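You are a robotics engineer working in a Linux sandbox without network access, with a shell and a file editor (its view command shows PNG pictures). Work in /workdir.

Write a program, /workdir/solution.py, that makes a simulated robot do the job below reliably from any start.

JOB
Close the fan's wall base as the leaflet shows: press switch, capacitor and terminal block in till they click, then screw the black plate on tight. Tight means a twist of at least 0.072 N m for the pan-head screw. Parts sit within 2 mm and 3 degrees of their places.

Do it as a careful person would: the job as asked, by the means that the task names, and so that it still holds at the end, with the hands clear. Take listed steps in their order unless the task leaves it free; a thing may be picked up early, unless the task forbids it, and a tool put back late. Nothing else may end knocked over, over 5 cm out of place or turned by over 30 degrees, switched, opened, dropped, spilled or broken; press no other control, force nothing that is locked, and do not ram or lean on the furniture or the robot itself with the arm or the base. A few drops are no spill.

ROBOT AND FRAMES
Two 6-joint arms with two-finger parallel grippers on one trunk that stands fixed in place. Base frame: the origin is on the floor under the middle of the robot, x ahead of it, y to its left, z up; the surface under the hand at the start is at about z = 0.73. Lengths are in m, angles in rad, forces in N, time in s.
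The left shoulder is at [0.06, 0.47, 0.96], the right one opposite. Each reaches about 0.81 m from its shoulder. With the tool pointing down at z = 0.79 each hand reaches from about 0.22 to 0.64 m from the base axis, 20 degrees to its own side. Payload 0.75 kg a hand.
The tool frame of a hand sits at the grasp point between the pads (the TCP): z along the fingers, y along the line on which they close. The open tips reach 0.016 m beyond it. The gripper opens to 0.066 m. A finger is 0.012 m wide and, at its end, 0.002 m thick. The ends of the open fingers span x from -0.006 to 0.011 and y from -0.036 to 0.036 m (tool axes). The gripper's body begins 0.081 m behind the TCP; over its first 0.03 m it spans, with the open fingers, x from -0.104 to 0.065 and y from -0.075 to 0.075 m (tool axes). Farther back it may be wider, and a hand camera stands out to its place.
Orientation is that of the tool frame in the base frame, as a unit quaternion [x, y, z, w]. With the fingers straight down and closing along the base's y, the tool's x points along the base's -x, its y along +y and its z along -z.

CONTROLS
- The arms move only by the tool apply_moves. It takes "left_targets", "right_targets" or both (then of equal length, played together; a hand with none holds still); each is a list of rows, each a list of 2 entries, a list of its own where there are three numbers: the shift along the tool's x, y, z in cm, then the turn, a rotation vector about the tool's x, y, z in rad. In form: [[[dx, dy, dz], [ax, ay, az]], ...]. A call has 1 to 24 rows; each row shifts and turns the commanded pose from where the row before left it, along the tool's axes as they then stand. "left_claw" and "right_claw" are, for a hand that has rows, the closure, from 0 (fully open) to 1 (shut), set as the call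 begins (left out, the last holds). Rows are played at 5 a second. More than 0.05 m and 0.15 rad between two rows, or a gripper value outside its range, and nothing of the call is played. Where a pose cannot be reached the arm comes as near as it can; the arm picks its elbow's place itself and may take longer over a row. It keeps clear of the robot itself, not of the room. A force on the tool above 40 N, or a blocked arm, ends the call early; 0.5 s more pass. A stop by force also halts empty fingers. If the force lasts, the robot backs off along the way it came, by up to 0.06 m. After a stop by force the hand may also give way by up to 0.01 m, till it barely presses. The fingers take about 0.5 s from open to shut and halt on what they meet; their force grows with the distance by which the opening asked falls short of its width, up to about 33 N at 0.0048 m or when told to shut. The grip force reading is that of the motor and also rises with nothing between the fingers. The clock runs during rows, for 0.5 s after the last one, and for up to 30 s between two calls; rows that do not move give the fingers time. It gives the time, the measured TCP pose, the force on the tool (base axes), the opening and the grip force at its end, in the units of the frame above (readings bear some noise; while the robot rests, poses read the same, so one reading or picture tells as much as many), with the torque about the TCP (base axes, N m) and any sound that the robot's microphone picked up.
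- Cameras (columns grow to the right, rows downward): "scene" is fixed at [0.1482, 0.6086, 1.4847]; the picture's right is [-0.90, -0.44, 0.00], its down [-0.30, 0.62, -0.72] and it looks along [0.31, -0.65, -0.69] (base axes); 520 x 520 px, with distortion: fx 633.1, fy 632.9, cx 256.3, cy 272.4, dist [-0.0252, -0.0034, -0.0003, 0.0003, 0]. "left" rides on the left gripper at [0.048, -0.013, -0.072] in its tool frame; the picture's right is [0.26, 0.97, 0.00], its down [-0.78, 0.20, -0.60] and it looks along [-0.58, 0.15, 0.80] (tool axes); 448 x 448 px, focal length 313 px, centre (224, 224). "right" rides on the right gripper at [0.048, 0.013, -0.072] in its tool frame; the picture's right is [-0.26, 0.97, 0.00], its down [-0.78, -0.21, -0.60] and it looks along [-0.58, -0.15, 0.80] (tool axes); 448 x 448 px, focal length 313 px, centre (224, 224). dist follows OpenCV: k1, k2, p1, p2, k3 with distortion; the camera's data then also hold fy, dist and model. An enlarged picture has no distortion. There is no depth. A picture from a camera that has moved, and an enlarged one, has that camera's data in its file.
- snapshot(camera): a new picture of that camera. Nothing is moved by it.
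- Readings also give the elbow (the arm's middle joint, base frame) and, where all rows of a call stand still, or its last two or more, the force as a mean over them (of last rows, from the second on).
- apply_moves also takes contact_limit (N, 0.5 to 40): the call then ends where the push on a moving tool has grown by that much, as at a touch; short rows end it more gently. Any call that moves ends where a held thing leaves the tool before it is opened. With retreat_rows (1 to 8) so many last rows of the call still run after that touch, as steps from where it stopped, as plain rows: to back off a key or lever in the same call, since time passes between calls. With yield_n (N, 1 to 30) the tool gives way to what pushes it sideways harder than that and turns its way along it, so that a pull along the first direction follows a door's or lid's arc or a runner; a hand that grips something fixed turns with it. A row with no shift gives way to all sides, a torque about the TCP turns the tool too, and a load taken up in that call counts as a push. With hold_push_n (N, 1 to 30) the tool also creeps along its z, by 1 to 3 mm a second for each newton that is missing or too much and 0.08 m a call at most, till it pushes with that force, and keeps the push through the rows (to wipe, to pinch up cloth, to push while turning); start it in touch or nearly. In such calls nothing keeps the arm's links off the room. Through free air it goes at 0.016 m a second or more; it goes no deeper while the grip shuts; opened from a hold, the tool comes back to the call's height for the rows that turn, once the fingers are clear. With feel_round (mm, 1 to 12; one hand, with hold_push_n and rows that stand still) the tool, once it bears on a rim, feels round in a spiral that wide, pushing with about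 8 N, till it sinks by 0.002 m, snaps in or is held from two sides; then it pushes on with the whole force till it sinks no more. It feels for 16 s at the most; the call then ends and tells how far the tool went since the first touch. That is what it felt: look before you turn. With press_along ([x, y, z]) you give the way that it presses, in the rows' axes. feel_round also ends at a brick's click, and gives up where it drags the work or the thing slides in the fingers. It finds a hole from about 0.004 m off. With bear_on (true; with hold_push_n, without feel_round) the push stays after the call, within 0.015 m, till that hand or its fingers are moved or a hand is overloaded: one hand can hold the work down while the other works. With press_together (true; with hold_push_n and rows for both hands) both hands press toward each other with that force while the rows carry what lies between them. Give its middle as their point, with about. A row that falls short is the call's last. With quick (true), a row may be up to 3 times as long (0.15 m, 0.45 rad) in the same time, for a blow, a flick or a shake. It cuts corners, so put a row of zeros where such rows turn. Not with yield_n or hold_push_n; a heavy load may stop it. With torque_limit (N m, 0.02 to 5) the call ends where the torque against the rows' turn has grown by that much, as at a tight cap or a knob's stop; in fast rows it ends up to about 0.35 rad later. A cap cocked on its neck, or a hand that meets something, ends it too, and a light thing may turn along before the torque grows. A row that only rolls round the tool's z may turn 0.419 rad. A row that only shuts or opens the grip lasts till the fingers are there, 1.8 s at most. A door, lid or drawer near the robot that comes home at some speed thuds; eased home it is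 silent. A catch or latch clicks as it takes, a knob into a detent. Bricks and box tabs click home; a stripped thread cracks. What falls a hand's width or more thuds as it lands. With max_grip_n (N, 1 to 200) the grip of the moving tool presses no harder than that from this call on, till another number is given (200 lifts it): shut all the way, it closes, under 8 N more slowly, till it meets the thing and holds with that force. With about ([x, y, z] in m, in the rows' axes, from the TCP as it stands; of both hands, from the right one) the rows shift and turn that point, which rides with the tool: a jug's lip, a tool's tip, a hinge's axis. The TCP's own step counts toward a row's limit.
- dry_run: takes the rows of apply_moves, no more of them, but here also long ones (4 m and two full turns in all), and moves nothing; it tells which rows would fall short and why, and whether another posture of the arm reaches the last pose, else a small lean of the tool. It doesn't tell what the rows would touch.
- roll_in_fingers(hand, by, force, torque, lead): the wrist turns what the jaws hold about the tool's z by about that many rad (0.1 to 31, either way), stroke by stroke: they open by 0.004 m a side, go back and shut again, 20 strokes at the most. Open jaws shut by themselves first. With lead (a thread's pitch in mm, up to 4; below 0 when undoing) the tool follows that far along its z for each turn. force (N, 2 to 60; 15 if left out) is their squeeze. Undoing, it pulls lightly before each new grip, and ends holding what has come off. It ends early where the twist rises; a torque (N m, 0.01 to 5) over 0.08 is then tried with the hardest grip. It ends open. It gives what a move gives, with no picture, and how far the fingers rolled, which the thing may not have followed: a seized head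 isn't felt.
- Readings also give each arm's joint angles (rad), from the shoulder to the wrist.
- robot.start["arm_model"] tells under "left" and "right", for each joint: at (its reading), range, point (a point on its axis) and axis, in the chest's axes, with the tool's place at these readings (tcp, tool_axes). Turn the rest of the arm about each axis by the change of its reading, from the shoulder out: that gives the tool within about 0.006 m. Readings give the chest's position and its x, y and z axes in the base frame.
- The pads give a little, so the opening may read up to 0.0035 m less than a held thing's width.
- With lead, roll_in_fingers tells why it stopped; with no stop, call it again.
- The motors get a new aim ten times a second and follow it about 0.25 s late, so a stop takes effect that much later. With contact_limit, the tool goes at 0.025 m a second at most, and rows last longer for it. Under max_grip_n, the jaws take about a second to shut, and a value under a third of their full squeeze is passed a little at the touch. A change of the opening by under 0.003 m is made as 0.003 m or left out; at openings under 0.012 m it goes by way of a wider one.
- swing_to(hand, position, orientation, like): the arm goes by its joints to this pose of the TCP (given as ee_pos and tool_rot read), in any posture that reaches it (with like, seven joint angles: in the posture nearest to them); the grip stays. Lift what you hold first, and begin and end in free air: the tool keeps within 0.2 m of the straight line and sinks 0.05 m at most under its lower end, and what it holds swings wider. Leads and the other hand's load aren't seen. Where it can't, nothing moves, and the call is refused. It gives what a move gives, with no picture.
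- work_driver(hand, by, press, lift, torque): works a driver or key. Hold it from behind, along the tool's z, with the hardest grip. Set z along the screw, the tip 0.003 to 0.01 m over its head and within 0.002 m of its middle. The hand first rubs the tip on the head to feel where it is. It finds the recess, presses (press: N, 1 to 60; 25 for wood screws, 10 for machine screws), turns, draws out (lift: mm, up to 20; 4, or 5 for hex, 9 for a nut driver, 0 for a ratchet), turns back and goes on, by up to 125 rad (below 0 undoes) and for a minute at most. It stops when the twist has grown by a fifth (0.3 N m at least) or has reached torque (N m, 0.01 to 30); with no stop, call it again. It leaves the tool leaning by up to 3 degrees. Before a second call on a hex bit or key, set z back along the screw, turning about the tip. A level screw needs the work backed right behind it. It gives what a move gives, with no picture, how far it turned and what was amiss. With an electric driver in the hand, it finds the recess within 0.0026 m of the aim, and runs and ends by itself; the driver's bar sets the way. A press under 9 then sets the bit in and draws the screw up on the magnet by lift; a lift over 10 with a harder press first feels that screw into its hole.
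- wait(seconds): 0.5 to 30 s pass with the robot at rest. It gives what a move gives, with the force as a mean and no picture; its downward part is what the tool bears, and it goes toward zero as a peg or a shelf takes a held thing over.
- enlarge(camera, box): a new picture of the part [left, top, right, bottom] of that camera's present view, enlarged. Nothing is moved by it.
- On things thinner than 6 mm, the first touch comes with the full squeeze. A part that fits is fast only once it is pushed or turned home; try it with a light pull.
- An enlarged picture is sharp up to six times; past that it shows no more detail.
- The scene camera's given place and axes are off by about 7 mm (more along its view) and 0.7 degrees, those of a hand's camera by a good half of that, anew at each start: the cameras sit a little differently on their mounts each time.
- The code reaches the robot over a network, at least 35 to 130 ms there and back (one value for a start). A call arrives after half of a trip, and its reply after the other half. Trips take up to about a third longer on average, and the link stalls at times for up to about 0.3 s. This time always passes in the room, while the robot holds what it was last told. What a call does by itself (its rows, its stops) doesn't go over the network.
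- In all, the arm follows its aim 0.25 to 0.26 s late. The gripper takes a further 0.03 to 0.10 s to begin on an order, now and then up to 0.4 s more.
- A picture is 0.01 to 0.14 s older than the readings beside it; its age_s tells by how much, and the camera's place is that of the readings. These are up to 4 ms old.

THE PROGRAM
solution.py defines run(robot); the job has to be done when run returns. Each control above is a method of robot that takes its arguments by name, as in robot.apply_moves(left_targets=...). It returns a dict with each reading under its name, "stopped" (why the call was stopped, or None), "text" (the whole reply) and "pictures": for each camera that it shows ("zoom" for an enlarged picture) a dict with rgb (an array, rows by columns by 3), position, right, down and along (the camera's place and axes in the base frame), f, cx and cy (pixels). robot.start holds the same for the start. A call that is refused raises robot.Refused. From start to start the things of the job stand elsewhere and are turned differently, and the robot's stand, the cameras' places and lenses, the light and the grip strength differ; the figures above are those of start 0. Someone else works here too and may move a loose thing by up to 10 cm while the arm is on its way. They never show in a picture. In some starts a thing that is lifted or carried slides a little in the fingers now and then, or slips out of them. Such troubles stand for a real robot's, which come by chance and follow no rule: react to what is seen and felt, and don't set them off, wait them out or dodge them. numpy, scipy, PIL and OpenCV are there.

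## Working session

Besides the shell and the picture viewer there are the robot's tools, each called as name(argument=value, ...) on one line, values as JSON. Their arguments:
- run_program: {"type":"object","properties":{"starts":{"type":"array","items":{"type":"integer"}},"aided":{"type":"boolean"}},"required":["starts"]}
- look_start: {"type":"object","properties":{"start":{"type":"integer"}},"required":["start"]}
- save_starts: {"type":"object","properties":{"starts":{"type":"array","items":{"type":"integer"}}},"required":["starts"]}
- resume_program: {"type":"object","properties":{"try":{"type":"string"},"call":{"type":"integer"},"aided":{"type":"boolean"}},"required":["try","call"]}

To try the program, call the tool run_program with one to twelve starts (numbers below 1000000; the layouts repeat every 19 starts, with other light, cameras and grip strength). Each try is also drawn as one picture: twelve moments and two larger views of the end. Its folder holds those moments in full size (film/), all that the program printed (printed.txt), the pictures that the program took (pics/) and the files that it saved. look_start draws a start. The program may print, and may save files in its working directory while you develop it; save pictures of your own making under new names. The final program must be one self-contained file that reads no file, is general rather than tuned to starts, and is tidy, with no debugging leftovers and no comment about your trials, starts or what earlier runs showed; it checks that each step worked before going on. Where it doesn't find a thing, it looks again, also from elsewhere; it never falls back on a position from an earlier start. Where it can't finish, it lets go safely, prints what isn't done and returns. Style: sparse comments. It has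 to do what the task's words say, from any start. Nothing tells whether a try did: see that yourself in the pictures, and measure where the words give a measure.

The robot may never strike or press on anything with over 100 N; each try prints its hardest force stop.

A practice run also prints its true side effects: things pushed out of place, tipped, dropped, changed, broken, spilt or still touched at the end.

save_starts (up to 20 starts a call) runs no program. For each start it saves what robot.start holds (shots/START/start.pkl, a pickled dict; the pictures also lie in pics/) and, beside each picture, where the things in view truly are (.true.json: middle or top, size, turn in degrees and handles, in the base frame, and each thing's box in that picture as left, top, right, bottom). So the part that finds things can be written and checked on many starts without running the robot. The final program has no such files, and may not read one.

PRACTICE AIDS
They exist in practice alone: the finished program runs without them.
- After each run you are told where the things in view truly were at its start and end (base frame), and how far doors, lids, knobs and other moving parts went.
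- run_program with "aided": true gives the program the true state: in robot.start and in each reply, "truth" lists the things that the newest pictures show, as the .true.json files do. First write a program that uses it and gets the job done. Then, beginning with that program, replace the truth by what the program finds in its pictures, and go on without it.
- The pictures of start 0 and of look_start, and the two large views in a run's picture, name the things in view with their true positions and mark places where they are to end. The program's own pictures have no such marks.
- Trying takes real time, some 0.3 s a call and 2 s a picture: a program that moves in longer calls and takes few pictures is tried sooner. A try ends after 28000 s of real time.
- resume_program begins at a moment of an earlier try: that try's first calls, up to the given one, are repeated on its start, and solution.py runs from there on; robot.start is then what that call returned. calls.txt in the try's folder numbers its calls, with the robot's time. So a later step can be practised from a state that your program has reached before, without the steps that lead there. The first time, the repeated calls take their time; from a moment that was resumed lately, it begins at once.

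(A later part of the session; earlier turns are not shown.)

```bash
cd /workdir; cat lib/f_rig.py
```

```text
# The robot: moving, looking, and calibrating both arms on the housing

ARM_SPREAD = np.r_[0.025, 0.02, 0.03, 0.05, 0.035, 0.07, 0, 0.001, 0.001, 0.004, 0.004, 0.01,
                   np.full(3, 0.3 * MM), np.full(3, 0.003), 1.5 * MM]
JITTER = np.repeat([[0.4 * MM, 0.0015, 0.1 * MM, 0.002], [0.4 * MM, 0.0015, 0.1 * MM, 0.0003]], 3, 1)
HOUSING, BOARD = 0, 1
STILL = [[0, 0, 0], [0, 0, 0]]


def parking(arm):
    return frame((0.34, -0.4 * arm.sign, 0.99), leaning(0.25 * arm.sign, 0))


class Shot:
    """The pictures that a hand's camera takes from one place."""

    def __init__(self, rig, arm):
        rig.refresh()
        rig.stale = True
        self.robot, self.arm, self.q, self.gap = rig.robot, arm, arm.q.copy(), arm.gap
        self.tool = arm.pose()
        self.views = []

    def add(self, picture):
        view = View(picture, self.tool @ self.arm.lens(), self.arm.white)
        view.hide_fingers(self.tool, self.gap, 0.7 * MM)
        self.views.append(view)
        return view

    def whole(self):
        return self.add(self.robot.snapshot(camera=self.arm.side)["pictures"][self.arm.side])

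    def zoom(self, point, radius):
        v = carry(inv(self.tool @ self.arm.lens()), point)
        f = self.arm.f / max(v[2], 0.02)
        half = int(np.clip(radius * f, 38, 224))
        left, top = (int(c) for c in np.clip(224 + f * v[:2] - half, 0, 448 - 2 * half))
        reply = self.robot.enlarge(camera=self.arm.side, box=[left, top, left + 2 * half, top + 2 * half])
        return self.add(reply["pictures"]["zoom"])

    def place(self, tool):
        self.tool = tool
        for view in self.views:
            view.pose = tool @ self.arm.lens()


class Rig:
    def __init__(self, robot):
        self.robot = robot
        self.left, self.right = self.arms = Arm("left", robot.start), Arm("right", robot.start)
        self.places = np.array([(0.5, -0.1, 0.0)] * 2)
        self.doubt = np.diag(np.r_[ARM_SPREAD, ARM_SPREAD, np.zeros(6)] ** 2)
        self.unsettle(0.1, 0.2, MM)
        self.world = World()
        self.clicked = self.stale = False

    @property
    def housing(self):
        return flat_frame(*self.places[HOUSING])

    @property
    def board(self):
        return flat_frame(*self.places[BOARD])

    def other(self, arm):
        return self.right if arm is self.left else self.left

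    def take(self, reply):
        for arm in self.arms:
            arm.read(reply)
        self.stale = False
        self.clicked |= bool(re.search(r"heard:.*(snap|click)", reply["text"]))
        return reply

    def swing(self, arm, command):
        T = arm.chain(command)[2]
        self.take(self.robot.swing_to(hand=arm.side, position=T[:3, 3].tolist(), like=np.insert(command, 2, 0).tolist(),
                                      orientation=Rotation.from_matrix(T[:3, :3]).as_quat().tolist()))
        arm.command = command

    def reset(self, arm):
        """Give an arm a known command where it stands."""
        arm.drift = np.zeros(6)
        try:
            self.swing(arm, arm.aim(arm.q))
        except self.robot.Refused:
            arm.command = arm.q.copy()
        arm.lead = np.zeros(6)

    def play(self, paths, gap=None, rest=0, **options):
        """Run the arms' commands through lists of joint vectors, all of one length."""
        rows = {arm: [] for arm in paths}
        for commands in zip(*paths.values()):
            n = max(arm.rows_to(command) for arm, command in zip(paths, commands))
            for arm, command in zip(paths, commands):
                poses = [arm.chain(c)[2] for c in np.linspace(arm.command, command, n + 1)]
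                rows[arm] += [(twist(inv(a) @ b).reshape(2, 3) * [[100], [1]]).round(8).tolist() for a, b in zip(poses, poses[1:])]
                arm.command, arm.lead = command, arm.lead + command - arm.command
        for arm in paths:
            rows[arm] += [STILL] * rest
            if gap is not None:
                arm.squeezing = gap == 0
                options[arm.side + "_claw"] = float(np.clip(1 - gap / WIDEST, 0, 1))
        for i in range(0, len(rows[arm]), 24):
            reply = self.take(self.robot.apply_moves(**{a.side + "_targets": r[i:i + 24] for a, r in rows.items()}, **options))
            if reply["stopped"] or "out of reach" in reply["text"]:
                for arm in paths:
                    log("stop", arm.side, arm.q, arm.force, twist(arm.pose()), "apart %.0f room %.0f" % (self.apart(arm, arm.q) / MM, self.clearance(arm, arm.q) / MM))  # dbg
                    self.reset(arm)
                raise Trouble(f"a move was stopped: {reply['stopped'] or 'out of reach'}")
        return reply

    @staticmethod
    def commands(arm, course):
        """Commands that lead an arm along a course of readings, and the way each joint goes last."""
        commands, way, mark = [], np.zeros(6), arm.q.copy()
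        for q in course:
            going = abs(q - mark) > 0.0008
            way, mark = np.where(going, np.sign(q - mark), way), np.where(going, q, mark)
            commands.append(np.where(way != 0, arm.aim(q, way), arm.command))
        return commands, way

    def follow(self, arm, course, free=True, **options):
        commands, way = self.commands(arm, course)
        reply = self.play({arm: commands}, **options)
        arm.lead = np.where(way != 0, way * arm.band(arm.q), arm.lead)
        arm.learn(0.55 * free)
        return reply

    def glide(self, arm, T, pace=20 * MM, **options):
        """Move the tool straight to a pose, at a pace per row."""
        here = arm.pose()
        step = twist(inv(here) @ T)
        n = 1 + int(max(norm(step[:3]) / pace, norm(step[3:]) / 0.1))
        return self.follow(arm, [arm.joints(blend(here, T, (i + 1) / n)) for i in range(n)], **options)

    def shift(self, arm, by, rows=1, free=True, **options):
        """Shift the command without turning it, which the arm follows most finely."""
        T, q, band = moved(arm.chain(arm.command)[2], arm.errors[18] * Z), arm.q, arm.band(arm.q)
        commands = [arm.solve(moved(T, by * (i + 1) / rows)) for i in range(rows)]
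        if np.isnan(commands).any():
            raise Trouble(f"a place is beyond the {arm.side} arm's reach")
        lead = arm.lead + commands[-1] - arm.command
        reply = self.play({arm: commands}, **options)
        gone = arm.q - q - CREEP * np.clip(lead, -band, band)
        lead = np.clip(lead - (arm.q - q), -band, band)
        arm.lead = np.where(abs(gone) > 0.001, lead + np.clip(abs(gone) / 0.004, 0.5, 1) * (np.sign(gone) * band - lead), lead)
        arm.learn(0.6 * free)
        return reply

    def creep(self, arm, step, point=TIP, **options):
        by = arm.shift_for(step, point)
        return self.shift(arm, by, 1 + int(norm(by) / (3 * MM)), rest=1, **options)

    def refresh(self):
        """Read the arms anew if they had time to creep."""
        if self.stale:
            self.take(self.robot.wait(seconds=0.5))

    def settle(self, arm, goal, point=TIP, within=0.6 * MM, tries=8, height=0.5):
        """Bring a point of the tool to a place close by, a miss in z weighed by height. Gives the miss that is left."""
        self.refresh()
        for left in range(tries, -1, -1):
            miss = goal - carry(arm.pose(), point)
            off = norm(miss * (1, 1, height))
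            if off < within * (1 + 0.1 * (tries - left)) or not left:
                log("settle %d off %.1f" % (tries - left, off / MM)) if tries > 3 else None  # dbg
                return off
            self.creep(arm, 0.9 * miss, point)
            FORCES.append(norm(arm.force))  # dbg
            if norm(arm.force) > 28:
                log("blocked", arm.side, arm.q, arm.force, miss * 1000, "apart %.0f room %.0f" % (self.apart(arm, arm.q) / MM, self.clearance(arm, arm.q) / MM))  # dbg
                self.reset(arm)
                raise Trouble(f"the {arm.side} hand is blocked")

    def lower(self, arm, goal, point=TIP, within=0.8 * MM):
        """Bring a point of the tool straight down to a goal."""
        for height in (22, 16, 10, 5, 2):
            if carry(arm.pose(), point)[2] > goal[2] + (height + 2) * MM:
                self.settle(arm, goal + Z * height * MM, point, within * (1.2 + height / 10), 2)
        return self.settle(arm, goal, point, within)

    def alight(self, arm, goal, point=TIP):
        """Set a point of the tool down at a goal, or on what stops it just above, without dragging it. Gives the miss."""
        for _ in range(4):
            self.lower(arm, goal + Z * 3.5 * MM, point, 0.6 * MM)
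            self.creep(arm, goal - carry(arm.pose(), point), point, free=False)
            short = (carry(arm.pose(), point) - goal)[2]
            if short > 0.5 * MM:
                self.creep(arm, -Z * min(short, 2 * MM), point, free=False)
            miss = carry(arm.pose(), point) - goal
            log("alight %.1f" % (short / MM), miss * 1000)  # dbg
            if norm(miss[:2]) < 1.3 * MM:
                break
        return miss

    def descend(self, arm, goal, point):
        """Creep down toward a goal with a light push, which is taken back if something bars the way. Gives the place reached."""
        places, commands = [carry(arm.pose(), point)], [arm.command]
        while places[-1][2] > goal[2] + 0.5 * MM and len(places) < 9:
            self.creep(arm, np.clip(goal - places[-1], np.array((-0.7, -0.7, -2.2)) * MM, 0.7 * MM), point, free=False)
            places.append(carry(arm.pose(), point))
            commands.append(arm.command)
            if len(places) > 2 and (places[-3] - places[-1])[2] < 0.7 * MM:
                self.play({arm: [commands[-3]]})
                break
        log("   descend", np.array(places)[:, 2] * 1000 - goal[2] * 1000, (places[-1] - goal)[:2] * 1000, arm.force)  # dbg
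        return places[-1]

    def lean_on(self, arm, forces, point=TIP, start=None, rows=3):
        """Bear on what the tool touches with about these forces, one after the other."""
        q, commands = arm.q if start is None else start, [arm.command]
        for force in np.atleast_2d(forces):
            commands += list(np.linspace(commands[-1], arm.bearing(q, force, point), rows + 1)[1:])
        reply = self.play({arm: commands[1:]}, rest=1)
        arm.lead = np.clip(commands[-1] - arm.aim(arm.q), -arm.band(q), arm.band(q))
        return reply

    def wiggle(self, arm, push, point, start, sideways):
        """Bear down and nudge to all sides, so that a held thing finds its seat."""
        self.lean_on(arm, [sideways * heading(a) - Z * push for a in np.arange(9) * np.pi / 4] + [-Z * push], point, start, 2)

    def feel_round(self, arm, push, width):
        """Bear down and feel round in a spiral till the held thing sinks into its place, then ease off."""
        down = -arm.chain(arm.command)[2][2, :3]
        reply = self.robot.apply_moves(**{arm.side + "_targets": [STILL] * 6}, hold_push_n=push, feel_round=width / MM, press_along=down.tolist())
        self.take(reply)
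        log("felt", reply["stopped"], reply[arm.side + "_contact_force"], "gap %.1f" % (arm.gap / MM))  # dbg
        self.reset(arm)

    def jaws(self, arm, gap, **options):
        return self.play({arm: [arm.command]}, gap=gap, rest=2, **options)

    def find_lens(self, arm, picture):
        """Place a hand's camera on its gripper by the outline of the open fingers. Tells if they were seen well."""
        view, edges = View(picture, from_twist(np.array(MOUNTS[arm.side]))), finger_edges(arm.gap)
        T, _, share = fit(lambda *_: [("dark", edges)], [view], np.eye(4), spread_of(3 * MM, 0.007),
                          np.array([2, 1.5, 1, 0.6, 0.4, 0.3]) * MM, match_fingers(view, edges))
        log("lens", arm.side, twist(T) * 1000, share)  # dbg
        if share > max(arm.lens_match, 0.5):
            arm.mount, arm.lens_match = inv(T) @ view.pose, share
        return arm.lens_match > 0.85

    def state(self):
        return np.r_[self.left.errors, self.right.errors, self.places.ravel()]

    def sighted(self, arm, q, which, x):
        """A thing's pose in an arm's camera under a state; its slope by the state, and the scatter about it."""
        first = 19 * self.arms.index(arm)
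        own = np.r_[first:first + 19, np.arange(3) + 38 + 3 * which]
        middle = frame(Z * 0.05 * (which == HOUSING))

        def seen(v):
            camera = arm.pose(q, v[:19]) @ from_twist(v[22:28]) @ arm.lens(v[:19])
            return inv(camera) @ flat_frame(*v[19:22]) @ middle @ from_twist(v[28:]) @ inv(middle)

        v = np.r_[x[own], np.zeros(12)]
        T, J = seen(v), np.zeros((6, len(x)))
        slope = np.array([twist(inv(T) @ seen(v + d)) for d in np.eye(len(v)) * 1e-4]).T / 1e-4
        J[:, own] = slope[:, :22]
        return T, J, slope[:, 22:] * JITTER[which] ** 2 @ slope[:, 22:].T

    def register(self, shot, edges, which=HOUSING):
        """Fit the housing or the board in a shot, and correct its place and the arm's model. Tells if it was seen."""
        shot.place(shot.arm.pose(shot.q))
        _, J, scatter = self.sighted(shot.arm, shot.q, which, self.state())
        expected, spread = flat_frame(*self.places[which]), J @ self.doubt @ J.T + scatter
        unsure = np.sqrt(np.trace(spread[:2, :2]) + 0.01 * spread[5, 5])
        guess = find_shell(shot.views[0], expected, spread, unsure) if which == HOUSING and unsure > 4 * MM else None
        reaches = [r * MM for r in (7, 5, 4, 3, 2.5, 2, 1.5, 1, 0.7, 0.5) if r * MM < 3 * unsure + MM]
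        T, information, share = fit(edges, shot.views, expected, spread, reaches, guess)
        surprise = twist(inv(expected) @ T)
        odd = np.sqrt(surprise @ np.linalg.solve(spread, surprise))
        log("register", shot.arm.side, which, "unsure %.1f share %.2f odd %.1f" % (unsure / MM, share, odd))  # dbg
        if share < 0.5 or odd > 7:
            return False
        noise = np.linalg.inv(information + np.eye(6))
        self.sightings.append((shot.arm, shot.q, which, inv(shot.views[0].pose) @ T, noise))
        self.adjust()
        shot.place(flat_frame(*self.places[which]) @ inv(T) @ shot.tool)
        if len(self.sightings) > 14:
            self.unsettle(0, 0)
        return True

    def adjust(self):
        """Solve for the arms' errors and the places from the sightings since the things last moved."""
        x0, doubt = self.prior
        x = self.state()
        for _ in range(3):
            slopes, misses, noises = [], [], []
            for arm, q, which, seen, noise in self.sightings:
                T, J, scatter = self.sighted(arm, q, which, x)
                slopes.append(J)
                misses.append(twist(inv(T) @ seen))
                noises.append(noise + scatter)
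            J = np.vstack(slopes)
            gain = doubt @ J.T @ np.linalg.inv(J @ doubt @ J.T + block_diag(*noises))
            step = x0 + gain @ (np.concatenate(misses) + J @ (x - x0)) - x
            x = x + step
            if abs(step).max() < 0.003:
                break
        self.left.errors, self.right.errors, self.places = x[:19], x[19:38], x[38:].reshape(2, 3)
        self.doubt = doubt - gain @ J @ doubt

    def unsettle(self, shift, turn, play=0.0):
        """Allow for the board having slid with the housing, and for the housing's play in its cradle."""
        self.doubt = (self.doubt + self.doubt.T) / 2
        self.doubt[38:, 38:] += np.kron(np.ones((2, 2)), np.diag([shift, shift, turn]) ** 2)
        self.doubt[38:41, 38:41] += np.diag([play, play, play / 0.1]) ** 2
        self.prior, self.sightings = (self.state(), self.doubt), []

    def apart(self, arm, q):
        """The room between an arm at these readings and the other arm."""
        other = self.other(arm)
        own, others = (np.vstack([a.limbs(j), carry(a.pose(j), BULK)]) for a, j in ((arm, q), (other, other.q)))
        return norm(own[:, None] - others).min() - 0.07

    def clearance(self, arm, q):
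        """The room between an arm at these readings and all else."""
        T = arm.pose(q)
        room = [self.world.room(T[None], arm.gap)[0], self.world.above(arm.limbs(q), True).min() - 0.04, self.apart(arm, q)]
        if arm.held is not None:
            room.append(self.world.above(carry(T, arm.held), True).min())
        return min(room)

    def draw_apart(self):
        """Move the hands away from each other if they are close."""
        for arm in sorted(self.arms * 2, key=lambda arm: -arm.pose()[2, 3]):
            if self.apart(arm, arm.q) < 0:
                self.reset(arm)
                goals = [moved(arm.pose(), 0.04 * unit(np.array(way))) for way in itertools.product((-1, 0, 1), (-1, 0, 1), (0, 1))]
                self.glide(arm, max(goals, key=lambda T: self.clearance(arm, arm.joints(T)) if arm.slack(T) > 0 else -1), pace=8 * MM)

    def leg(self, arm, start, goal):
        """A free course of readings, raised at the shoulder where it has to be; None if there is none."""
        n = 5 + int(abs(goal - start).max() / 0.1)
        share = np.arange(1, n + 1) / n
        ends = self.clearance(arm, start), self.clearance(arm, goal)
        needed = np.minimum(0.025, np.minimum(ends[0] + 0.04 * share, ends[1] + 0.04 * (1 - share)) - 2 * MM)
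        direct = start + share[:, None] * (goal - start)
        for rise in (0, 0.08, 0.16, 0.3, 0.5):
            lift = rise * np.eye(6)[1]
            if all(self.clearance(arm, q - lift) >= need for q, need in zip(direct, needed)):
                return list(direct) if rise == 0 else [start - lift, *(direct - lift), goal - lift / 2, goal]
        return None

    def route(self, arm, goal):
        """A course of readings to a goal, if need be by way of the parking place."""
        course, via = self.leg(arm, arm.q, goal), arm.joints(parking(arm))
        if course is None:
            first, second = self.leg(arm, arm.q, via), self.leg(arm, via, goal)
            course = first and second and first + second
        if course is None:
            raise Trouble(f"the {arm.side} arm finds no free way")
        return course

    def travel(self, arm, T, **options):
        if self.apart(arm, arm.joints(T)) < 0.03:
            self.park(self.other(arm))
        self.reset(arm)
        self.follow(arm, self.route(arm, arm.joints(T)), **options)

    def rise(self, arm, height=0.045, pace=10 * MM):
        """Lift the tool, as straight up as the arm's reach allows."""
        T = arm.pose()
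        inward = unit((arm.shoulder - T[:3, 3]) * (1, 1, 0))
        ways = [moved(T, height * (Z + k * inward)) for k in (0, 0.2, 0.5)] + [moved(T, Z * height / 2)]
        self.glide(arm, next((way for way in ways if arm.slack(way) > 0), T), pace=pace, rest=1)

    def park(self, arm):
        if norm(twist(inv(parking(arm)) @ arm.pose())) > 0.05:
            self.travel(arm, parking(arm))

    def shadow(self, arm, target, sights):
        """Which sights to a target pass through a hand."""
        points = carry(inv(arm.pose()), target - sights[:, None] * np.arange(10, 160, 8)[:, None] * MM) - TIP
        return ((abs(points[..., 2] + 0.1) < 0.105) & (norm(points[..., :2]) < 0.015 - 0.7 * points[..., 2])).any(1)

    def vantage(self, arm, target, distance, side=(0, 0, 1), roll=None, avoid=(), pixel=(215, 190)):
        """The way to a place where the camera sees a target from about the given side, not along earlier sights."""
        sights = np.array([-Z] + [heading(a) * np.sin(b) - Z * np.cos(b)
                                  for b in np.arange(10, 71, 10) * DEG for a in np.arange(0, 360, 20) * DEG])
        cost = angle(-sights, np.array(side, float)) + sum(2 * np.maximum(0, 0.6 - angle(sights, sight)) for sight in avoid)
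        cost += 2 * (self.world.hides(target, sights) | self.shadow(self.other(arm), target, sights))
        k, rolls, farther = (grid.ravel() for grid in np.meshgrid(range(len(sights)), np.arange(0, 360, 15) * DEG, (0, 0.04, 0.08, 0.14)))
        right = unit(np.cross(sights[k], np.c_[np.cos(rolls), np.sin(rolls), 0 * rolls]))
        T = np.tile(np.eye(4), (len(k), 1, 1))
        T[:, :3, :3] = np.stack([right, np.cross(sights[k], right), sights[k]], -1)
        T[:, :3, 3] = target - (distance + farther)[:, None] * sights[k]
        T = T @ from_twist(np.array([0, 0, 0, pixel[1] - 224, 224 - pixel[0], 0]) / 313) @ inv(arm.lens())
        slack, q = arm.slack(T), arm.solve(T)
        cost = cost[k] + 8 * farther + 0.05 * np.nan_to_num(abs(q - arm.q).sum(1)) - np.minimum(slack, 0.25)
        others = carry(self.other(arm).pose(), BULK)
        cost += 3 * (norm(carry(T, np.outer((0, -0.1), Z))[:, :, None] - others).min((1, 2)) < 0.13)
        if roll is not None:
            cost += 0.5 * abs(wrap(rolls - roll))
        for k in np.argsort(cost + 100 * (slack < 0.08))[:1200]:
            if slack[k] >= 0.08 and self.clearance(arm, q[k] - arm.errors[:6]) > 0.02:
                try:
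                    return self.route(arm, arm.joints(T[k]))
                except Trouble:
                    continue
        raise OutOfReach(f"the {arm.side} camera cannot be brought to look")

    def look(self, arm, target, distance, **wishes):
        self.follow(arm, self.vantage(arm, target, distance, **wishes), gap=None if arm.held is not None else WIDEST, rest=2)
        return Shot(self, arm)
```

```bash
cd /workdir; ls runs | tail -14; grep -av "^register\|^settle\|^hole\|^head\|^notice" runs/058_start18/out.txt | grep -an "TROUBLE" | head -30; grep -av "^register\|^settle\|^hole\|^head\|^notice" runs/058_start18/out.txt | tail -90 | cut -c1-220
```

```text
057_start8
057_start9
058_start1
058_start10
058_start11
058_start13
058_start14
058_start16
058_start17
058_start18
058_start2
058_start3
058_start6
058_start7
161:TROUBLE fastening screw 1 : a move was stopped: stopped in row 22 (left hand): the held thing left the tool; the commanded pose is now the measured one call 551 
271:TROUBLE fastening screw 2 : the fingers did not close on the screw call 928 
280:TROUBLE fastening screw 2 : the fingers did not close on the screw call 973 
288:TROUBLE fastening screw 2 : the fingers did not close on the screw call 1003 
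297:TROUBLE fastening screw 2 : the fingers did not close on the screw call 1042 
305:TROUBLE fastening screw 2 : the screw cannot be laid down call 1081 
313:TROUBLE fastening screw 2 : the fingers did not close on the screw call 1115 
321:TROUBLE fastening screw 2 : the fingers did not close on the screw call 1148 
330:TROUBLE fastening screw 2 : the fingers did not close on the screw call 1194 
stroke 0.79 height 0.51 like 0.94 stalls 2 [1.69 1.36] [0.06] [(0.787, -163.0, 0)]
   at [-1.26 -0.99  1.4 ]
   grip 7.6 [-0.83 -0.49  1.5 ]
stroke 0.79 height 0.77 like 0.95 stalls 3 [1.6  1.31] [0.06 0.06] [(0.787, -164.0, 0)]
   at [-1.55 -1.37  1.79]
   grip 7.6 [-0.61 -0.46  1.93]
stroke 0.79 height 0.70 like 0.98 stalls 4 [1.67 1.33] [0.06 0.06 0.06] [(0.787, -165.0, 0)]
   at [-1.72 -1.56  1.35]
   grip 7.6 [-0.87 -0.81  1.08]
stroke 0.79 height 0.42 like 0.98 stalls 5 [1.59 1.38] [0.06 0.06 0.06 0.05] [(0.787, -167.0, 0)]
   at [-1.61 -0.95  1.44]
   grip 7.3 [-1.17 -0.36  0.93]
stroke 0.79 height 0.52 like 0.96 stalls 6 [1.64 1.42] [0.06 0.06 0.06 0.05 0.07] [(0.787, -168.0, 0)]
   at [-1.64 -1.47  1.28]
   grip 7.3 [-1.37 -0.56  1.73]
stroke 0.79 height 0.67 like 0.95 stalls 7 [1.45 1.35] [0.06 0.06 0.06 0.05 0.07 0.07] [(0.787, -169.0, 0)]
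=== DONE 7 fastening screw 1 cpu 16 rss 229 plate [412, 34, 796] y-92 t0; block [414, 95, 763] y88 t0; capacitor [412, 40, 772] y-92 t0; block [410, -14, 771] y88 t0; screw [373, 128, 787] y-169 t0; screw [444, 396, 742]
checkpoint s08 call 906 time 1461.4
=== STEP 8 fastening screw 2 call 906 time 1461.4
locate screw [566.1   29.69 737.39] [-0.01  0.03 -1.  ] share 0.72 likeness 1.09 sure inf <screw 6mm tilt 180>
grounded 1.593 -0.607
plan screw direct -0.61 chosen -0.20 here -0.61 last 1.00 lean 90 [0.48 0.28 0.74 1.36 0.   0.  ]
pinch
pregrasp [-1.5   1.04  0.45] share 1.00
alight -1.5 [ 0.35 -0.03 -1.48]
grip 2.5 of 9.0 [ 2.34 -1.64  0.95]
TROUBLE fastening screw 2 : the fingers did not close on the screw call 928 
locate screw [570.25  24.38 736.84] [-0.02 -0.01 -1.  ] share 0.77 likeness 1.05 sure inf <screw 7mm tilt 179>
grounded 1.043 -1.156
plan screw direct -0.95 chosen -0.20 here -0.95 last 1.00 lean 90 [0.48 0.28 0.74 1.36 0.   0.  ]
pinch
pregrasp [-1.4   1.01  0.05] share 0.98
alight -1.2 [-1.67 -0.03 -1.24]
alight 2.1 [-0.76 -0.74 -0.86]
grip 2.5 of 9.0 [-1.47 -1.42 -0.97]
TROUBLE fastening screw 2 : the fingers did not close on the screw call 973 
locate screw [570.25  19.18 737.21] [-0.  0. -1.] share 0.69 likeness 1.40 sure inf <screw 6mm tilt 180>
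grounded 0.187 -0.794
plan screw direct -0.61 chosen -0.20 here -0.61 last 1.00 lean 90 [0.48 0.28 0.74 1.36 0.   0.  ]
pinch
pregrasp [-1.19  1.15 -0.07] share 0.98
alight 1.8 [ 0.2  -0.11  0.49]
grip 2.5 of 9.0 [ 0.45 -0.32  0.67]
TROUBLE fastening screw 2 : the fingers did not close on the screw call 1003 
locate screw [570.79  17.27 737.01] [-0.03  0.01 -1.  ] share 0.71 likeness 1.43 sure inf <screw 7mm tilt 180>
grounded 1.517 -0.995
plan screw direct -1.00 chosen -0.20 here -1.00 last 1.00 lean 90 [0.48 0.28 0.74 1.36 0.   0.  ]
pinch
pregrasp [-1.33  1.12 -0.07] share 0.98
alight 1.8 [ 1.57 -1.6   2.11]
alight 1.1 [-0.68 -0.12 -1.09]
grip 2.5 of 8.9 [-0.28 -0.05 -0.72]
TROUBLE fastening screw 2 : the fingers did not close on the screw call 1042 
locate screw [571.88  13.18 737.08] [-0.    0.02 -1.  ] share 0.70 likeness 1.05 sure inf <screw 7mm tilt 179>
grounded 1.219 -0.917
plan screw direct -0.61 chosen -0.20 here -0.61 last 1.00 lean 90 [0.48 0.28 0.74 1.36 0.   0.  ]
pinch
pregrasp [-1.17  0.97 -0.17] share 0.97
alight -0.2 [-0.91  0.12 -0.25]
grip 7.6 of 9.0 [-0.47  0.14 -0.87]
TROUBLE fastening screw 2 : the screw cannot be laid down call 1081 
locate screw [571.53  10.36 737.03] [-0.01  0.02 -1.  ] share 0.70 likeness 1.01 sure inf <screw 7mm tilt 180>
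grounded 1.282 -0.967
plan screw direct -0.61 chosen -0.20 here -0.61 last 1.00 lean 90 [0.48 0.28 0.74 1.36 0.   0.  ]
pinch
pregrasp [-1.36  1.17 -0.1 ] share 0.98
alight 0.7 [-0.86  0.72 -1.02]
grip 2.5 of 9.0 [-0.53  0.7  -0.72]
TROUBLE fastening screw 2 : the fingers did not close on the screw call 1115 
locate screw [572.18   8.31 737.46] [-0.01  0.   -1.  ] share 0.68 likeness 1.46 sure inf <screw 7mm tilt 177>
grounded 0.586 -0.541
plan screw direct -1.00 chosen -0.20 here -1.00 last 1.00 lean 90 [0.48 0.28 0.74 1.36 0.   0.  ]
pinch
pregrasp [-0.94  0.91 -0.06] share 0.98
alight -0.7 [ 0.02 -1.12 -0.67]
grip 2.5 of 8.9 [ 1.38 -2.49  0.95]
TROUBLE fastening screw 2 : the fingers did not close on the screw call 1148 
locate screw [573.99   4.21 737.07] [ 0.    0.03 -1.  ] share 0.72 likeness 1.40 sure inf <screw 7mm tilt 180>
grounded 1.565 -0.926
plan screw direct -1.00 chosen -0.20 here -1.00 last 1.00 lean 90 [0.48 0.28 0.74 1.36 0.   0.  ]
pinch
pregrasp [-0.89  0.88 -0.06] share 0.97
alight 1.9 [ 1.58 -0.56  1.16]
alight 1.6 [-1.02 -0.71 -1.4 ]
grip 2.5 of 9.0 [-1.83 -1.07 -1.56]
TROUBLE fastening screw 2 : the fingers did not close on the screw call 1194 
=== FAILED 8 fastening screw 2 cpu 27 rss 233 plate [412, 34, 796] y-92 t0; block [414, 95, 763] y88 t0; capacitor [412, 40, 772] y-92 t0; block [410, -14, 771] y88 t0; screw [373, 128, 787] y-169 t0; screw [444, 396, 74
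twists {(-43, 92): np.float64(0.07392857142857144)}
forces [ 8.52 15.01 17.92 19.81]
end 1200 1998.6
```

```bash
cd /workdir; cat lib/z_dev.py; cat tmp/dv.py tmp/full.py; cat tmp/t70.py
```

```text
import os, pickle, sys, time
np.set_printoptions(suppress=True, linewidth=200, precision=2)
LOGF = [None]
def log(*a):
    print(*[round(float(x), 3) if isinstance(x, (float, np.floating)) else x for x in a], file=LOGF[0] or sys.stdout, flush=True)
def overlay(view, points=(), k=1.5, im=None, col=(255, 0, 0)):
    if im is None: im = cv2.resize(np.clip(view.rgb, 0, 255).astype(np.uint8), None, fx=k, fy=k, interpolation=cv2.INTER_CUBIC)
    if len(points):
        for u, v in (view.project(points) + .5) * k - .5:
            if 0 <= u < im.shape[1] - 1 and 0 <= v < im.shape[0] - 1: cv2.circle(im, (int(u * 8), int(v * 8)), 9, col, -1, cv2.LINE_AA, 3)
    return im
def sheet(name, ims, cols=4):
    ims = list(ims)
    while len(ims) % cols: ims.append(ims[0] * 0)
    cv2.imwrite(name, np.vstack([np.hstack(ims[i:i + cols]) for i in range(0, len(ims), cols)])[..., ::-1])
KEPT = []; TRUTH = {}
import collections; DBG = collections.deque(maxlen=int(os.environ.get("NDBG", 0)))
def keep(rig, s, tag, **more):
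    KEPT.append(dict(tag=tag, side=s.arm.side, q=s.q, gap=s.gap, tool=s.tool, places=rig.places.copy(), mount=s.arm.mount, errors=s.arm.errors,
        views=[dict(rgb=np.clip(v.rgb * s.arm.white + .5, 0, 255).astype(np.uint8), f=v.f, cx=v.centre[0] + .5, cy=v.centre[1] + .5, pose=v.pose) for v in s.views], truth=SPY[0].truth if SPY[0] else None, white=s.arm.white, **more))
SPY = [None]
class Spy:
    """Wraps the robot: counts calls, remembers the truth, logs sounds and stops."""
    def __init__(self, robot):
        self.robot, self.start, self.Refused, self.n, self.truth, self.time = robot, robot.start, robot.Refused, 0, robot.start.get('truth'), 0; SPY[0] = self
    def __getattr__(self, name):
        def call(**k):
            if self.time > LIMIT[0]: raise Quit()
            self.n += 1; r = getattr(self.robot, name)(**k)
            if r.get('truth'): self.truth = r['truth']
            self.time = r.get('time', self.time); self.last = r
            extra = [l for l in r['text'].splitlines() if l.strip() and not l.startswith(('left_', 'right_', 'time', 'chest', 'truth', 'left joints', 'right joints')) and name not in ('snapshot', 'enlarge')]
            extra = [l for l in extra if not l.startswith('stops so far')]
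            if extra and VERBOSE[0]: log('  [%d %s t=%.0f]' % (self.n, name, self.time), ' / '.join(extra)[:400])
            return r
        return call
VERBOSE = [True]
def save(job, name):
    import io
    class P(pickle.Pickler):
        def persistent_id(self, o):
            if isinstance(o, Spy): return 'robot'
            if isinstance(o, World): return 'world'
            if isinstance(o, Kind): return o.name
            if isinstance(o, View): return 'view'
            if isinstance(o, type) and o.__name__ in globals() and o is globals()[o.__name__] and o.__module__ not in ('numpy', 'builtins'): return 'class ' + o.__name__
    f = io.BytesIO(); P(f).dump(job); open(name + '.ck', 'wb').write(f.getvalue()); log('checkpoint', name, 'call', SPY[0].n, 'time', SPY[0].time)
def restore(robot):
    import io, base64
    class U(pickle.Unpickler):
        def persistent_load(self, k):
            if k.startswith('class '): return globals()[k[6:]]
            return {'robot': robot, 'world': None, 'view': None, **{o.name: o for o in globals().values() if isinstance(o, Kind)}}[k]
    job = U(io.BytesIO(base64.b64decode(STATE))).load()
    job.rig.sightings = [(s[0].arm, s[0].q, *s[1:]) if len(s) == 4 else s for s in job.rig.sightings]
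    job.rig.stale = False
    for arm in job.rig.arms:
        if not hasattr(arm, 'drift'): arm.drift = np.zeros(6); arm.squeezing = False
    job.screws.tried = getattr(job.screws, 'tried', set())
    job.bench.refuted = getattr(job.bench, 'refuted', [])
    job.bench.chart(); return job
def keep_view(view, tag, points=(), **more):
    KEPT.append(dict(tag=tag, views=[dict(rgb=np.clip(view.rgb + .5, 0, 255).astype(np.uint8), f=view.f, cx=view.centre[0] + .5, cy=view.centre[1] + .5, pose=view.pose)], points=points, white=1.0, call=SPY[0].n if SPY[0] else 0, **more))
def screw_truth(pose):
    T = [t for t in SPY[0].truth or [] if t['name'] == 'pan-head screw' and norm(np.array(t['centre']) - pose[:3, 3]) < .025]
    return [(t['centre'][2], t['yaw'], t['tilt']) for t in T]
def near_truth(pose):
    T = [(norm(np.array(t['centre']) - pose[:3, 3]), t) for t in (SPY[0].truth if SPY[0] else None) or [] if any(k in t['name'] for k in ('head screw', 'switch', 'capac', 'terminal'))]
    if not T: return ''
    d, t = min(T, key=lambda a: a[0])
    return '<%s %.0fmm tilt %d>' % (t['name'].split()[-1], d / MM, t['tilt']) if d < .025 else '<nothing>'
def probe(rig, kind, tag):
    rig.robot.snapshot(camera="left")
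    log('probe', tag, [(t['name'], t['centre'], t['yaw'], t['tilt']) for t in SPY[0].truth or [] if kind.name.split()[0] in t['name']])
LIMIT = [1e9]
class Quit(BaseException): pass
def rss():
    import resource; return resource.getrusage(resource.RUSAGE_SELF).ru_maxrss // 1024
FORCES = []
IMS=[]
def peek(rig,P,tag,r=0.02,move=None,arm=None,d=(0.17,0.21,0.25,0.3)):
    arm=arm or rig.right
    if move is not None:
        for dist in d:
            try: rig.look(arm,P,dist,side=move); break
            except Trouble: pass
    s=Shot(rig,arm); v=s.zoom(P,r); keep(rig,s,tag)
    im=overlay(v,k=1); im=(255*(im/255.)**.7).astype(np.uint8); cv2.putText(im,tag,(5,20),0,.7,(255,0,0),2); IMS.append(im); return s
def truth(rig,near=None):
    for t in SPY[0].truth or []:
        if 'screw' in str(t.get('name')) and 'driver' not in str(t.get('name')): log('   truth',t)
def run(robot):
    LOGF[0]=open('out.txt','w'); robot=Spy(robot); job=restore(robot) if STATE else Job(robot)
    try: main(robot,job,job.rig)
    except (Exception, Quit):
        import traceback; log(traceback.format_exc())
    finally:
        if IMS: sheet('sheet.png',IMS,3 if len(IMS)<10 else 4)
        pickle.dump(KEPT,open('log.pkl','wb')); log('end',robot.n,robot.time)
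UNTIL = None
def brief():
    T = SPY[0].truth or []
    return '; '.join('%s %s y%d t%d' % (t['name'].split()[-1], np.round(np.array(t.get('centre', t.get('top', (0, 0, 0)))) * 1000).astype(int).tolist(), t.get('yaw', 0), t.get('tilt', 0)) for t in T if any(k in t['name'] for k in ('head screw', 'switch', 'capac', 'terminal', 'plate', 'housing', 'base')))
def main(robot, job, rig):
    VERBOSE[0] = True
    LIMIT[0] = 4600
    first = getattr(job, 'step_no', 0)
    for i, (name, step, looker) in enumerate(job.steps()):
        if i < first: continue
        t0 = time.process_time()
        log('=== STEP', i, name, 'call', robot.n, 'time', robot.time)
        ok = job.attempt(name, step, looker)
        log('=== DONE' if ok else '=== FAILED', i, name, 'cpu %.0f rss %d' % (time.process_time() - t0, rss()), brief())
        if not ok: break
        job.step_no = i + 1
        save(job, 's%02d' % (i + 1))
        pickle.dump(KEPT, open('log%02d.pkl' % i, 'wb')); KEPT.clear()
        if UNTIL is not None and i >= UNTIL: return
    job.attempt("clearing the hands", job.regroup, None)
    log('twists', job.screws.twists)
    log('forces', np.percentile(FORCES, (50, 90, 99, 100)))
from S import *
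import base64, S
class R: 
    Refused=Exception; start={}
S.STATE=base64.b64encode(open('/workdir/runs/057_start5/s08.ck','rb').read())
job=restore(Spy(R())); b=job.bench; rig=job.rig; hand=job.hand
goals=[rig.housing @ screw_at(BOSSES[1], 6 * MM) @ spin for spin in SCREW.spins]
for t in b.loose:
    print(t.kind.name,t.place); t0=time.time(); r=hand.plan(t,goals,.5); print(time.time()-t0)
t=b.loose[0]; hand.thing=t; hand.hold=inv(SCREW.grips[52]); rig.left.gap=.0078
rig.left.q=rig.left.joints(max((g@SCREW.grips[52] for g in goals),key=rig.left.slack))
rig.travel=lambda *a,**k: (_ for _ in ()).throw(Quit())
try: t0=time.time(); hand.lay_aside()
except Quit: print('ok',time.time()-t0, twist(rig.left.pose()))
hand.forget(); print([(t.kind.name,t.place,t.plain) for t in b.loose], b.lost); b.chart()
```

```bash
cd /workdir; grep -ah "^grip .* of" runs/05[3-8]_*/out.txt | awk '{printf "%.1f\n", $2}' | sort -n | uniq -c | head -20; sed -n 1076,1090p runs/058_start18/calls.txt | cut -c1-250; grep -av "^register\|^settle\|^hole\|^head\|^notice" runs/058_start17/out.txt | grep -a -B8 -A12 "TROUBLE" | cut -c1-200 | head -80
```

```text
      5 0.0
      1 2.3
      7 2.5
      1 2.6
      1 7.0
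      1 7.3
      4 7.4
      1 7.5
      6 7.6
     47 7.7
     90 7.8
     10 7.9
      5 8.0
      2 8.1
     10 12.7
      5 12.8
      3 12.9
      3 13.0
      2 15.0
      4 15.1
1076 1774.8 s apply_moves
1077 1776.1 s apply_moves
1078 1777.3 s apply_moves
1079 1778.8 s apply_moves
1080 1780.2 s apply_moves
1081 1782.0 s apply_moves
1082 1782.8 s swing_to
1083 1785.5 s apply_moves
1084 1787.2 s apply_moves
1085 1788.0 s swing_to
1086 1788.8 s swing_to
1087 1792.6 s apply_moves
1088 1797.4 s apply_moves
1089 1797.5 s snapshot
1090 1797.5 s enlarge
locate capacitor [496.37 313.35 746.03] [-0.28  0.93  0.23] share 0.71 likeness 2.95 sure 0.64 <capacitor 5mm tilt 90>
grounded 12.989 -2.519
plan capacitor direct 0.96 chosen 0.96 here 1.00 last 1.00 lean 42 None
pregrasp [ 0.18 -0.84  0.03] share 0.47
grip 34.8 of 35.8 [ 0.55 -1.2   0.78]
hold [-0.28 17.07 -0.18] [-2.98  0.02  2.72] share 0.98 gap 34.8
hold [-0.66 -4.66 -1.08] [-1.87  0.03  0.85] share 0.95 gap 34.8
bring slack 0.48 ends -0.3 rest -3.0
TROUBLE pressing in the capacitor : the capacitor has shifted in the fingers call 237 
lay aside [ 0.53  0.34  0.75 -0.54  2.18  0.27] 0.885
locate capacitor [547.07 340.15 740.8 ] [-0.02 -0.02  1.  ] share 0.85 likeness 3.09 sure 0.10 <capacitor 5mm tilt 0>
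locate capacitor [546.99 340.17 741.  ] [-0.02 -0.02  1.  ] share 0.82 likeness 3.07 sure 0.26 <capacitor 5mm tilt 0>
grounded 1.295 -0.902
plan capacitor direct 1.00 chosen 1.00 here 1.00 last 1.00 lean 0 None
pregrasp [-0.08 -0.44 -1.3 ] share 0.99
grip 12.7 of 13.8 [0.24 1.15 0.23]
hold [ 0.47  0.98 -0.54] [ 0.07 -0.    1.72] share 0.98 gap 12.7
hold [-0.8   0.45 -0.11] [0.01 0.19 3.12] share 0.91 gap 12.7
bring slack 0.36 ends 11.5 rest 51.7
down [-0.04  6.31 42.77]
down [-1.12  6.27 35.9 ]
--
grounded 0.925 -0.539
plan screw direct -1.00 chosen -0.20 here -1.00 last 1.00 lean 168 [0.46 0.3  0.74 1.36 0.   0.  ]
pinch
pregrasp [ 0.07 -0.12 -0.56] share 0.81
alight 1.3 [ 1.75 -0.82  1.16]
alight 1.2 [ 1.42 -0.02  0.79]
alight 1.1 [ 0.5  -1.02  0.85]
grip 2.6 of 15.7 [ 0.88 -2.71  0.92]
TROUBLE fastening screw 2 : the fingers did not close on the screw call 736 
locate screw [623.02 183.11 733.06] [0.97 0.16 0.17] share 0.88 likeness 1.48 sure inf <screw 4mm tilt 78>
grounded 2.115 -0.725
plan screw direct -0.15 chosen 0.48 here 0.98 last 1.00 lean 37 [0.46 0.3  0.74 1.36 0.   0.  ]
pregrasp [-1.17 -0.35  0.37] share 0.82
alight 0.9 [0.18 0.17 1.  ]
grip 7.7 of 9.0 [1.14 0.13 1.1 ]
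bring slack 0.57 ends 1.2 rest 24.6
locate screw [460.1  297.15 742.72] [-0.06 -0.96  0.27] share 0.78 likeness 1.45 sure inf <screw 4mm tilt 78>
grounded 3.922 -0.076
plan screw direct 0.96 chosen 0.96 here 1.00 last 1.00 lean 38 None
pregrasp [ 0.2  -0.79  0.39] share 0.86
alight 1.1 [0.15 0.27 1.07]
```

```bash
cd /workdir; grep -av "^register\|^settle\|^notice" runs/058_start2/out.txt | grep -an "TROUBLE" | cut -c1-200; n=$(grep -av "^register\|^settle\|^notice" runs/058_start2/out.txt | grep -an "head cannot be seen" | head -1 | cut -d: -f1); grep -av "^register\|^settle\|^notice" runs/058_start2/out.txt | sed -n "$((n-32)),$((n+16))p" | cut -c1-220
```

```text
151:TROUBLE laying the plate on : the plate does not go in between the rim call 527 
156:TROUBLE laying the plate on : the plate is not where it was call 554 
194:TROUBLE fastening screw 1 : a screw's head cannot be seen call 686 
199:TROUBLE fastening screw 1 : a screw's head cannot be seen call 708 
204:TROUBLE fastening screw 1 : a screw's head cannot be seen call 730 
209:TROUBLE fastening screw 1 : a screw's head cannot be seen call 752 
214:TROUBLE fastening screw 1 : a screw's head cannot be seen call 774 
219:TROUBLE fastening screw 1 : a screw's head cannot be seen call 796 
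224:TROUBLE fastening screw 1 : a screw's head cannot be seen call 818 
229:TROUBLE fastening screw 1 : a screw's head cannot be seen call 840 
plate hold [-0.14 -0.49  0.35 -2.39  1.   -0.89] share 0.98 gap 27.2
plate hover [-2.67 -0.46  9.67 -6.53  6.89  2.92]
plate low [-2.03  0.96  4.81 -2.94 16.4   8.81]
plate lean [-0.22  1.35  2.39  4.76 -3.13  4.22]
plate lean [ 0.05  1.37  2.3   4.27 -4.85  3.24]
plate lean [ 0.05  1.17  2.25  1.63 -4.47  5.24]
plate seat [-0.05 -0.2   0.92 -2.88  1.82 -1.02] share 0.83 heights 0.5 1.3
=== DONE 6 laying the plate on cpu 6 rss 201 plate [432, 27, 796] y-92 t0; block [434, 87, 763] y177 t0; capacitor [432, 33, 772] y88 t0; block [431, -21, 771] y-93 t0; screw [434, 383, 742] y-56 t78; screw [465, 272, 74
checkpoint s07 call 611 time 1047.0
=== STEP 7 fastening screw 1 call 611 time 1047.0
locate screw [497.14 253.86 742.02] [0.9  0.37 0.24] share 0.74 likeness 1.49 sure inf <screw 8mm tilt 78>
grounded 2.07 -0.773
plan screw direct 0.61 chosen 0.61 here 1.00 last 1.00 lean 33 None
pregrasp [0.82 1.34 0.49] share 0.96
alight 0.4 [-1.96  0.93  0.43]
alight 1.4 [ 1.81 -0.46  0.7 ]
alight 0.8 [0.86 0.29 0.86]
grip 7.8 of 9.0 [0.96 1.71 0.66]
bring slack 0.48 ends 2.7 rest 19.6
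hole right [1.65 1.98 0.27] [ 0.67  0.56 -0.49] score 0.47 share 0.92
hole right [0.44 1.95 0.27] [ 0.13  0.76 -0.64] score 0.25 share 0.92
side [-2.86 -2.26  8.26] believed [ 0.66 -0.64 10.27] [ 0.1  -0.01  1.  ] share 0.68
   dip from [-0.01  0.2   2.31] aside [0. 0. 0.]
   descend [5.01 3.04 1.37 0.46] [ 1.2  -1.51] [-8.8  4.5  2.1]
   descend [5.26 4.27 4.2  4.12] [ 0.34 -1.47] [-6.6  5.   4.7]
  [666 apply_moves t=1164] the left tool went since the first touch: [-0.0017, 0.0004, -0.0041]
felt None [-2.9, -0.7, 8.1] gap 7.8
   felt to [ 0.01 -3.05 -7.33]
   dip [ 0.02 -2.86 -6.93]
head [ 0.63 -1.89 -1.14] share 0.37
head [ 3.85 -1.37  4.17] share 0.46
head [ 1.01 -1.06  0.57] share 0.43
TROUBLE fastening screw 1 : a screw's head cannot be seen call 686 
head [ 0.75 -3.78 -1.81] share 0.70
head [-2.52 -5.14 -2.77] share 0.49
head [ 0.03 -3.15  3.07] share 0.43
head [ 1.41 -2.75  4.96] share 0.52
TROUBLE fastening screw 1 : a screw's head cannot be seen call 708 
head [ 0.88 -3.62 -0.22] share 0.72
head [-1.7  -4.08 -1.51] share 0.47
head [-2.08 -7.06 -5.59] share 0.47
head [-0.9  -2.73  0.92] share 0.37
TROUBLE fastening screw 1 : a screw's head cannot be seen call 730 
head [ 0.95 -3.6   0.15] share 0.72
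head [-1.12 -3.82  1.13] share 0.45
head [-2.31 -7.45 -6.04] share 0.43
head [-3.65 -2.44 -3.97] share 0.38
TROUBLE fastening screw 1 : a screw's head cannot be seen call 752 
head [ 0.49 -3.54  0.15] share 0.80
```

```bash
cd /workdir; cat tmp/kv.py | head -40; sed -n 1,303p lib/c_vision.py | grep -n "^def \|^class \|    def " ; sed -n '/^def fit/,/^def specks/p' lib/c_vision.py | head -120; ls runs/058_start2
```

```text
"""kv.py run/log.pkl tag,tag [first n] -> out.png of kept views with their points"""
from S import *
ims=[]
for path in sys.argv[1].split(','):
  for d in pickle.load(open('/workdir/runs/'+path,'rb')):
    if d['tag'] in sys.argv[2].split(','):
        p=d['views'][-1]; v=View(p,p['pose']); v.rgb=255*(v.rgb/255)**.7
        pts=d.get('points',())
        if 'kind' in d and 'pose' in d: pts=carry(d['pose'],[k for k in (*PARTS,SCREW) if k.name==d['kind']][0].corners)
        im=overlay(v,pts[::2] if len(pts)>60 else pts,k=float(os.environ.get('K',.8))); cv2.putText(im,'%s %s'%(d['tag'],d.get('call','')),(5,18),0,.6,(255,255,0),2); ims.append(im)
if len(sys.argv)>3: ims=ims[int(sys.argv[3]):][:int(sys.argv[4])]
print(len(ims)); sheet('out.png',ims,int(os.environ.get('C',4)))
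3:def sample(image, uv):
10:def blur(image, sigma):
14:def finger_sections(gap, side):
31:class View:
34:    def __init__(self, picture, pose, white=1.0):
43:    def tone(self, name):
48:    def detail(self, points):
56:    def local(self, points):
59:    def project(self, points):
63:    def scale(self, point):
67:    def rays(self, uv):
71:    def on_level(self, uv, z):
75:    def mask(self, solids, grow=0):
84:    def coloured(self, solids, low, high):
89:    def hide_fingers(self, tool, gap, margin):
94:    def shows(self, uv, border=1):
99:    def find_edges(self, points, tangents, tone, reach):
119:def fit(edges, views, T, spread, reaches, guess=None, floor=0.025):
159:def spread_of(shift, turn):
163:def spread_along(T, axes, sigmas):
169:def finger_edges(gap):
180:def match_fingers(view, edges):
193:def silhouette(view, T, solids, spacing=5):
215:def overhead(view, centre, half, pitch):
222:def match_level(view, solids, tone, poses, top, window, pitch=2 * MM):
244:def edge_maps(view, tone, centre, pitch, half):
260:def match(views, edges, poses, size, window, pitch):
284:def peaks(response, floor, apart):
290:def blobs(view, tone, sigma, covered):
297:def specks(view, sigma, covered):
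def fit(edges, views, T, spread, reaches, guess=None, floor=0.025):
    """Fit a model's pose to the edges in some views.

    edges(view, T) lists (tone, points and tangents in the model's frame); spread is the covariance of T, as a twist
    in that frame; reaches are the search widths in m. Gives the pose, its information and the share of edges met.
    """
    first, prior = T, np.linalg.inv(spread)
    T = T if guess is None else guess
    information, share = np.zeros((6, 6)), 0.0
    for reach in reaches:
        matches, total = [], 0
        for view in views:
            for tone, E in edges(view, T):
                E = E[view.shows(view.project(carry(T, E[:, :3])), 3)]
                if len(E):
                    points = carry(T, E[:, :3])
                    pixels = max(1.5, reach * view.scale(points.mean(0)))
                    found, normal, strength = view.find_edges(points, E[:, 3:] @ T[:3, :3].T, tone, pixels)
                    ok = strength > floor
                    matches.append((view, E[ok, :3], found[ok], normal[ok], pixels))
                    total += len(E)
        if total < 8:
            return T, np.zeros((6, 6)), 0.0
        for _ in range(3):
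            information, gradient, met = np.zeros((6, 6)), np.zeros(6), 0
            for view, P, found, normal, pixels in matches:
                v = view.local(carry(T, P))
                miss = ((view.centre + view.f * v[:, :2] / v[:, 2:] - found) * normal).sum(1)
                pull = np.c_[normal, -(normal * v[:, :2]).sum(1) / v[:, 2]] * view.f / v[:, 2:]
                pull = pull @ view.pose[:3, :3].T @ T[:3, :3]
                J = np.c_[pull, np.cross(P, pull)]
                weight = 1 / (1 + (3 * miss / pixels) ** 2) ** 1.5 / (0.5 * pixels) ** 2
                information += J.T @ (J * weight[:, None])
                gradient += J.T @ (miss * weight)
                met += (abs(miss) < 0.6 * pixels).sum()
            T = T @ from_twist(-np.linalg.solve(information + prior, gradient + prior @ twist(inv(first) @ T)))
        share = met / total
    return T, information, share


def spread_of(shift, turn):
    return np.diag(np.r_[np.ones(3) * shift, np.ones(3) * turn] ** 2)


def spread_along(T, axes, sigmas):
    """The spread of a pose, given along the axes of another frame."""
    R = block_diag(*[T[:3, :3].T @ axes[:3, :3]] * 2)
    return R @ np.diag(sigmas) ** 2 @ R.T


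def finger_edges(gap):
    edges = []
    for side in (-1, 1):
        corners = np.array([(16.8, 19.7, -25), (8.8, 2.9, 14.2), (7.6, -0.1, 15.35), (-0.2, -0.1, 15.4),
                            (-1.85, 0.1, 13.6), (-23.2, 6.13, -45)])
        corners = (corners + Y * gap / 2 / MM) * (1, side, 1)
        E = np.vstack([line(corners[0], corners[1], 24), line(corners[2], corners[3], 12), line(corners[4], corners[5], 36)])
        edges.append(E if side > 0 else reverse(E))
    return np.vstack(edges)


def match_fingers(view, edges):
    """The shift of the tool under which its fingers' outline lies best on a view's edges."""
    tone, points = blur(view.tone("dark"), 1.5), edges[::2, :3]
    along = unit(view.project(points + 1e-4 * edges[::2, 3:]) - view.project(points))
    normal, scores = 2 * np.c_[along[:, 1], -along[:, 0]], []
    shifts = box(range(-11, 12), range(-11, 12), range(-17, 18))
    for some in np.array_split(shifts, 8):
        uv = view.project(points + some[:, None])
        rise = np.clip(sample(tone, uv + normal) - sample(tone, uv - normal), -0.3, 0.3)
        scores.append((rise * view.shows(uv)).sum(1))
    return frame(shifts[np.concatenate(scores).argmax()])


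def silhouette(view, T, solids, spacing=5):
    """Each convex solid's share of the outline of their union, as edges in the model's frame."""
    hulls = []
    for corners in solids:
        uv = view.project(carry(T, corners))
        order = cv2.convexHull(uv.astype(np.float32), clockwise=True, returnPoints=False)[:, 0]
        hulls.append((corners[order], uv[order]))
    edges = []
    for i, (corners, uv) in enumerate(hulls):
        run = np.r_[0, np.cumsum(norm(np.roll(uv, -1, 0) - uv))]
        at = np.arange(spacing / 2, min(run[-1], 4000), spacing)
        k = np.searchsorted(run, at) - 1
        side = (np.roll(corners, -1, 0) - corners)[k]
        points = corners[k] + side * ((at - run[k]) / (run[k + 1] - run[k]))[:, None]
        seen, keep = view.project(carry(T, points)), np.ones(len(at), bool)
        for _, other in hulls[:i] + hulls[i + 1:]:
            along = unit(np.roll(other, -1, 0) - other)
            keep &= ((seen[:, None] - other) * np.c_[along[:, 1], -along[:, 0]]).sum(-1).min(1) < -1
        edges.append(np.c_[points, unit(side)][keep])
    return edges


def overhead(view, centre, half, pitch):
    """Pixels of a view under a level square grid: rows run along y, columns along x."""
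    steps = np.arange(-half, half + pitch / 2, pitch)
    points = np.stack(np.broadcast_arrays(steps[None], steps[:, None], 0.0), -1) + centre
    return points, view.project(points)


def match_level(view, solids, tone, poses, top, window, pitch=2 * MM):
    """Slide each pose level through a window; gives the one whose outline lies best on edges, and its score."""
    best, half, n = (0.0, poses[0]), window + 0.17, int(window / pitch)
    for z in {round(T[2, 3], 4) for T in poses}:
        centre = np.r_[poses[0][:2, 3], z + top]
        points, uv = overhead(view, centre, half, pitch)
        image = blur(sample(view.tone(tone), uv), 1.2)
        seen = cv2.erode(view.shows(uv).astype(np.uint8), np.ones((5, 5)))
        slope = np.stack(np.gradient(image)[::-1], -1) * seen[..., None]
        slope /= norm(slope)[..., None] + 0.04
        for T in (T for T in poses if round(T[2, 3], 4) == z):
            E = np.vstack(silhouette(view, T, solids, 8 * MM * view.scale(centre)))
            a, b = (view.on_level(view.project(carry(T, E[:, :3] + k * E[:, 3:])), centre[2]) for k in (0, MM))
            cells = np.clip(np.round((a - points[0, 0])[:, :2] / pitch), n, len(image) - n - 1).astype(int)
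            inward = unit(np.cross(Z, b - a))[:, :2].astype(np.float32)
            score = sum(slope[v - n:v + n + 1, u - n:u + n + 1] @ w for (u, v), w in zip(cells, inward)) / len(E)
            v, u = np.unravel_index(score.argmax(), score.shape)
calls.txt
film
film.png
log.pkl
log00.pkl
log01.pkl
log02.pkl
log03.pkl
log04.pkl
log05.pkl
log06.pkl
out.txt
pics
printed.txt
s01.ck
s02.ck
s03.ck
s04.ck
s05.ck
s06.ck
s07.ck
solution.py
```

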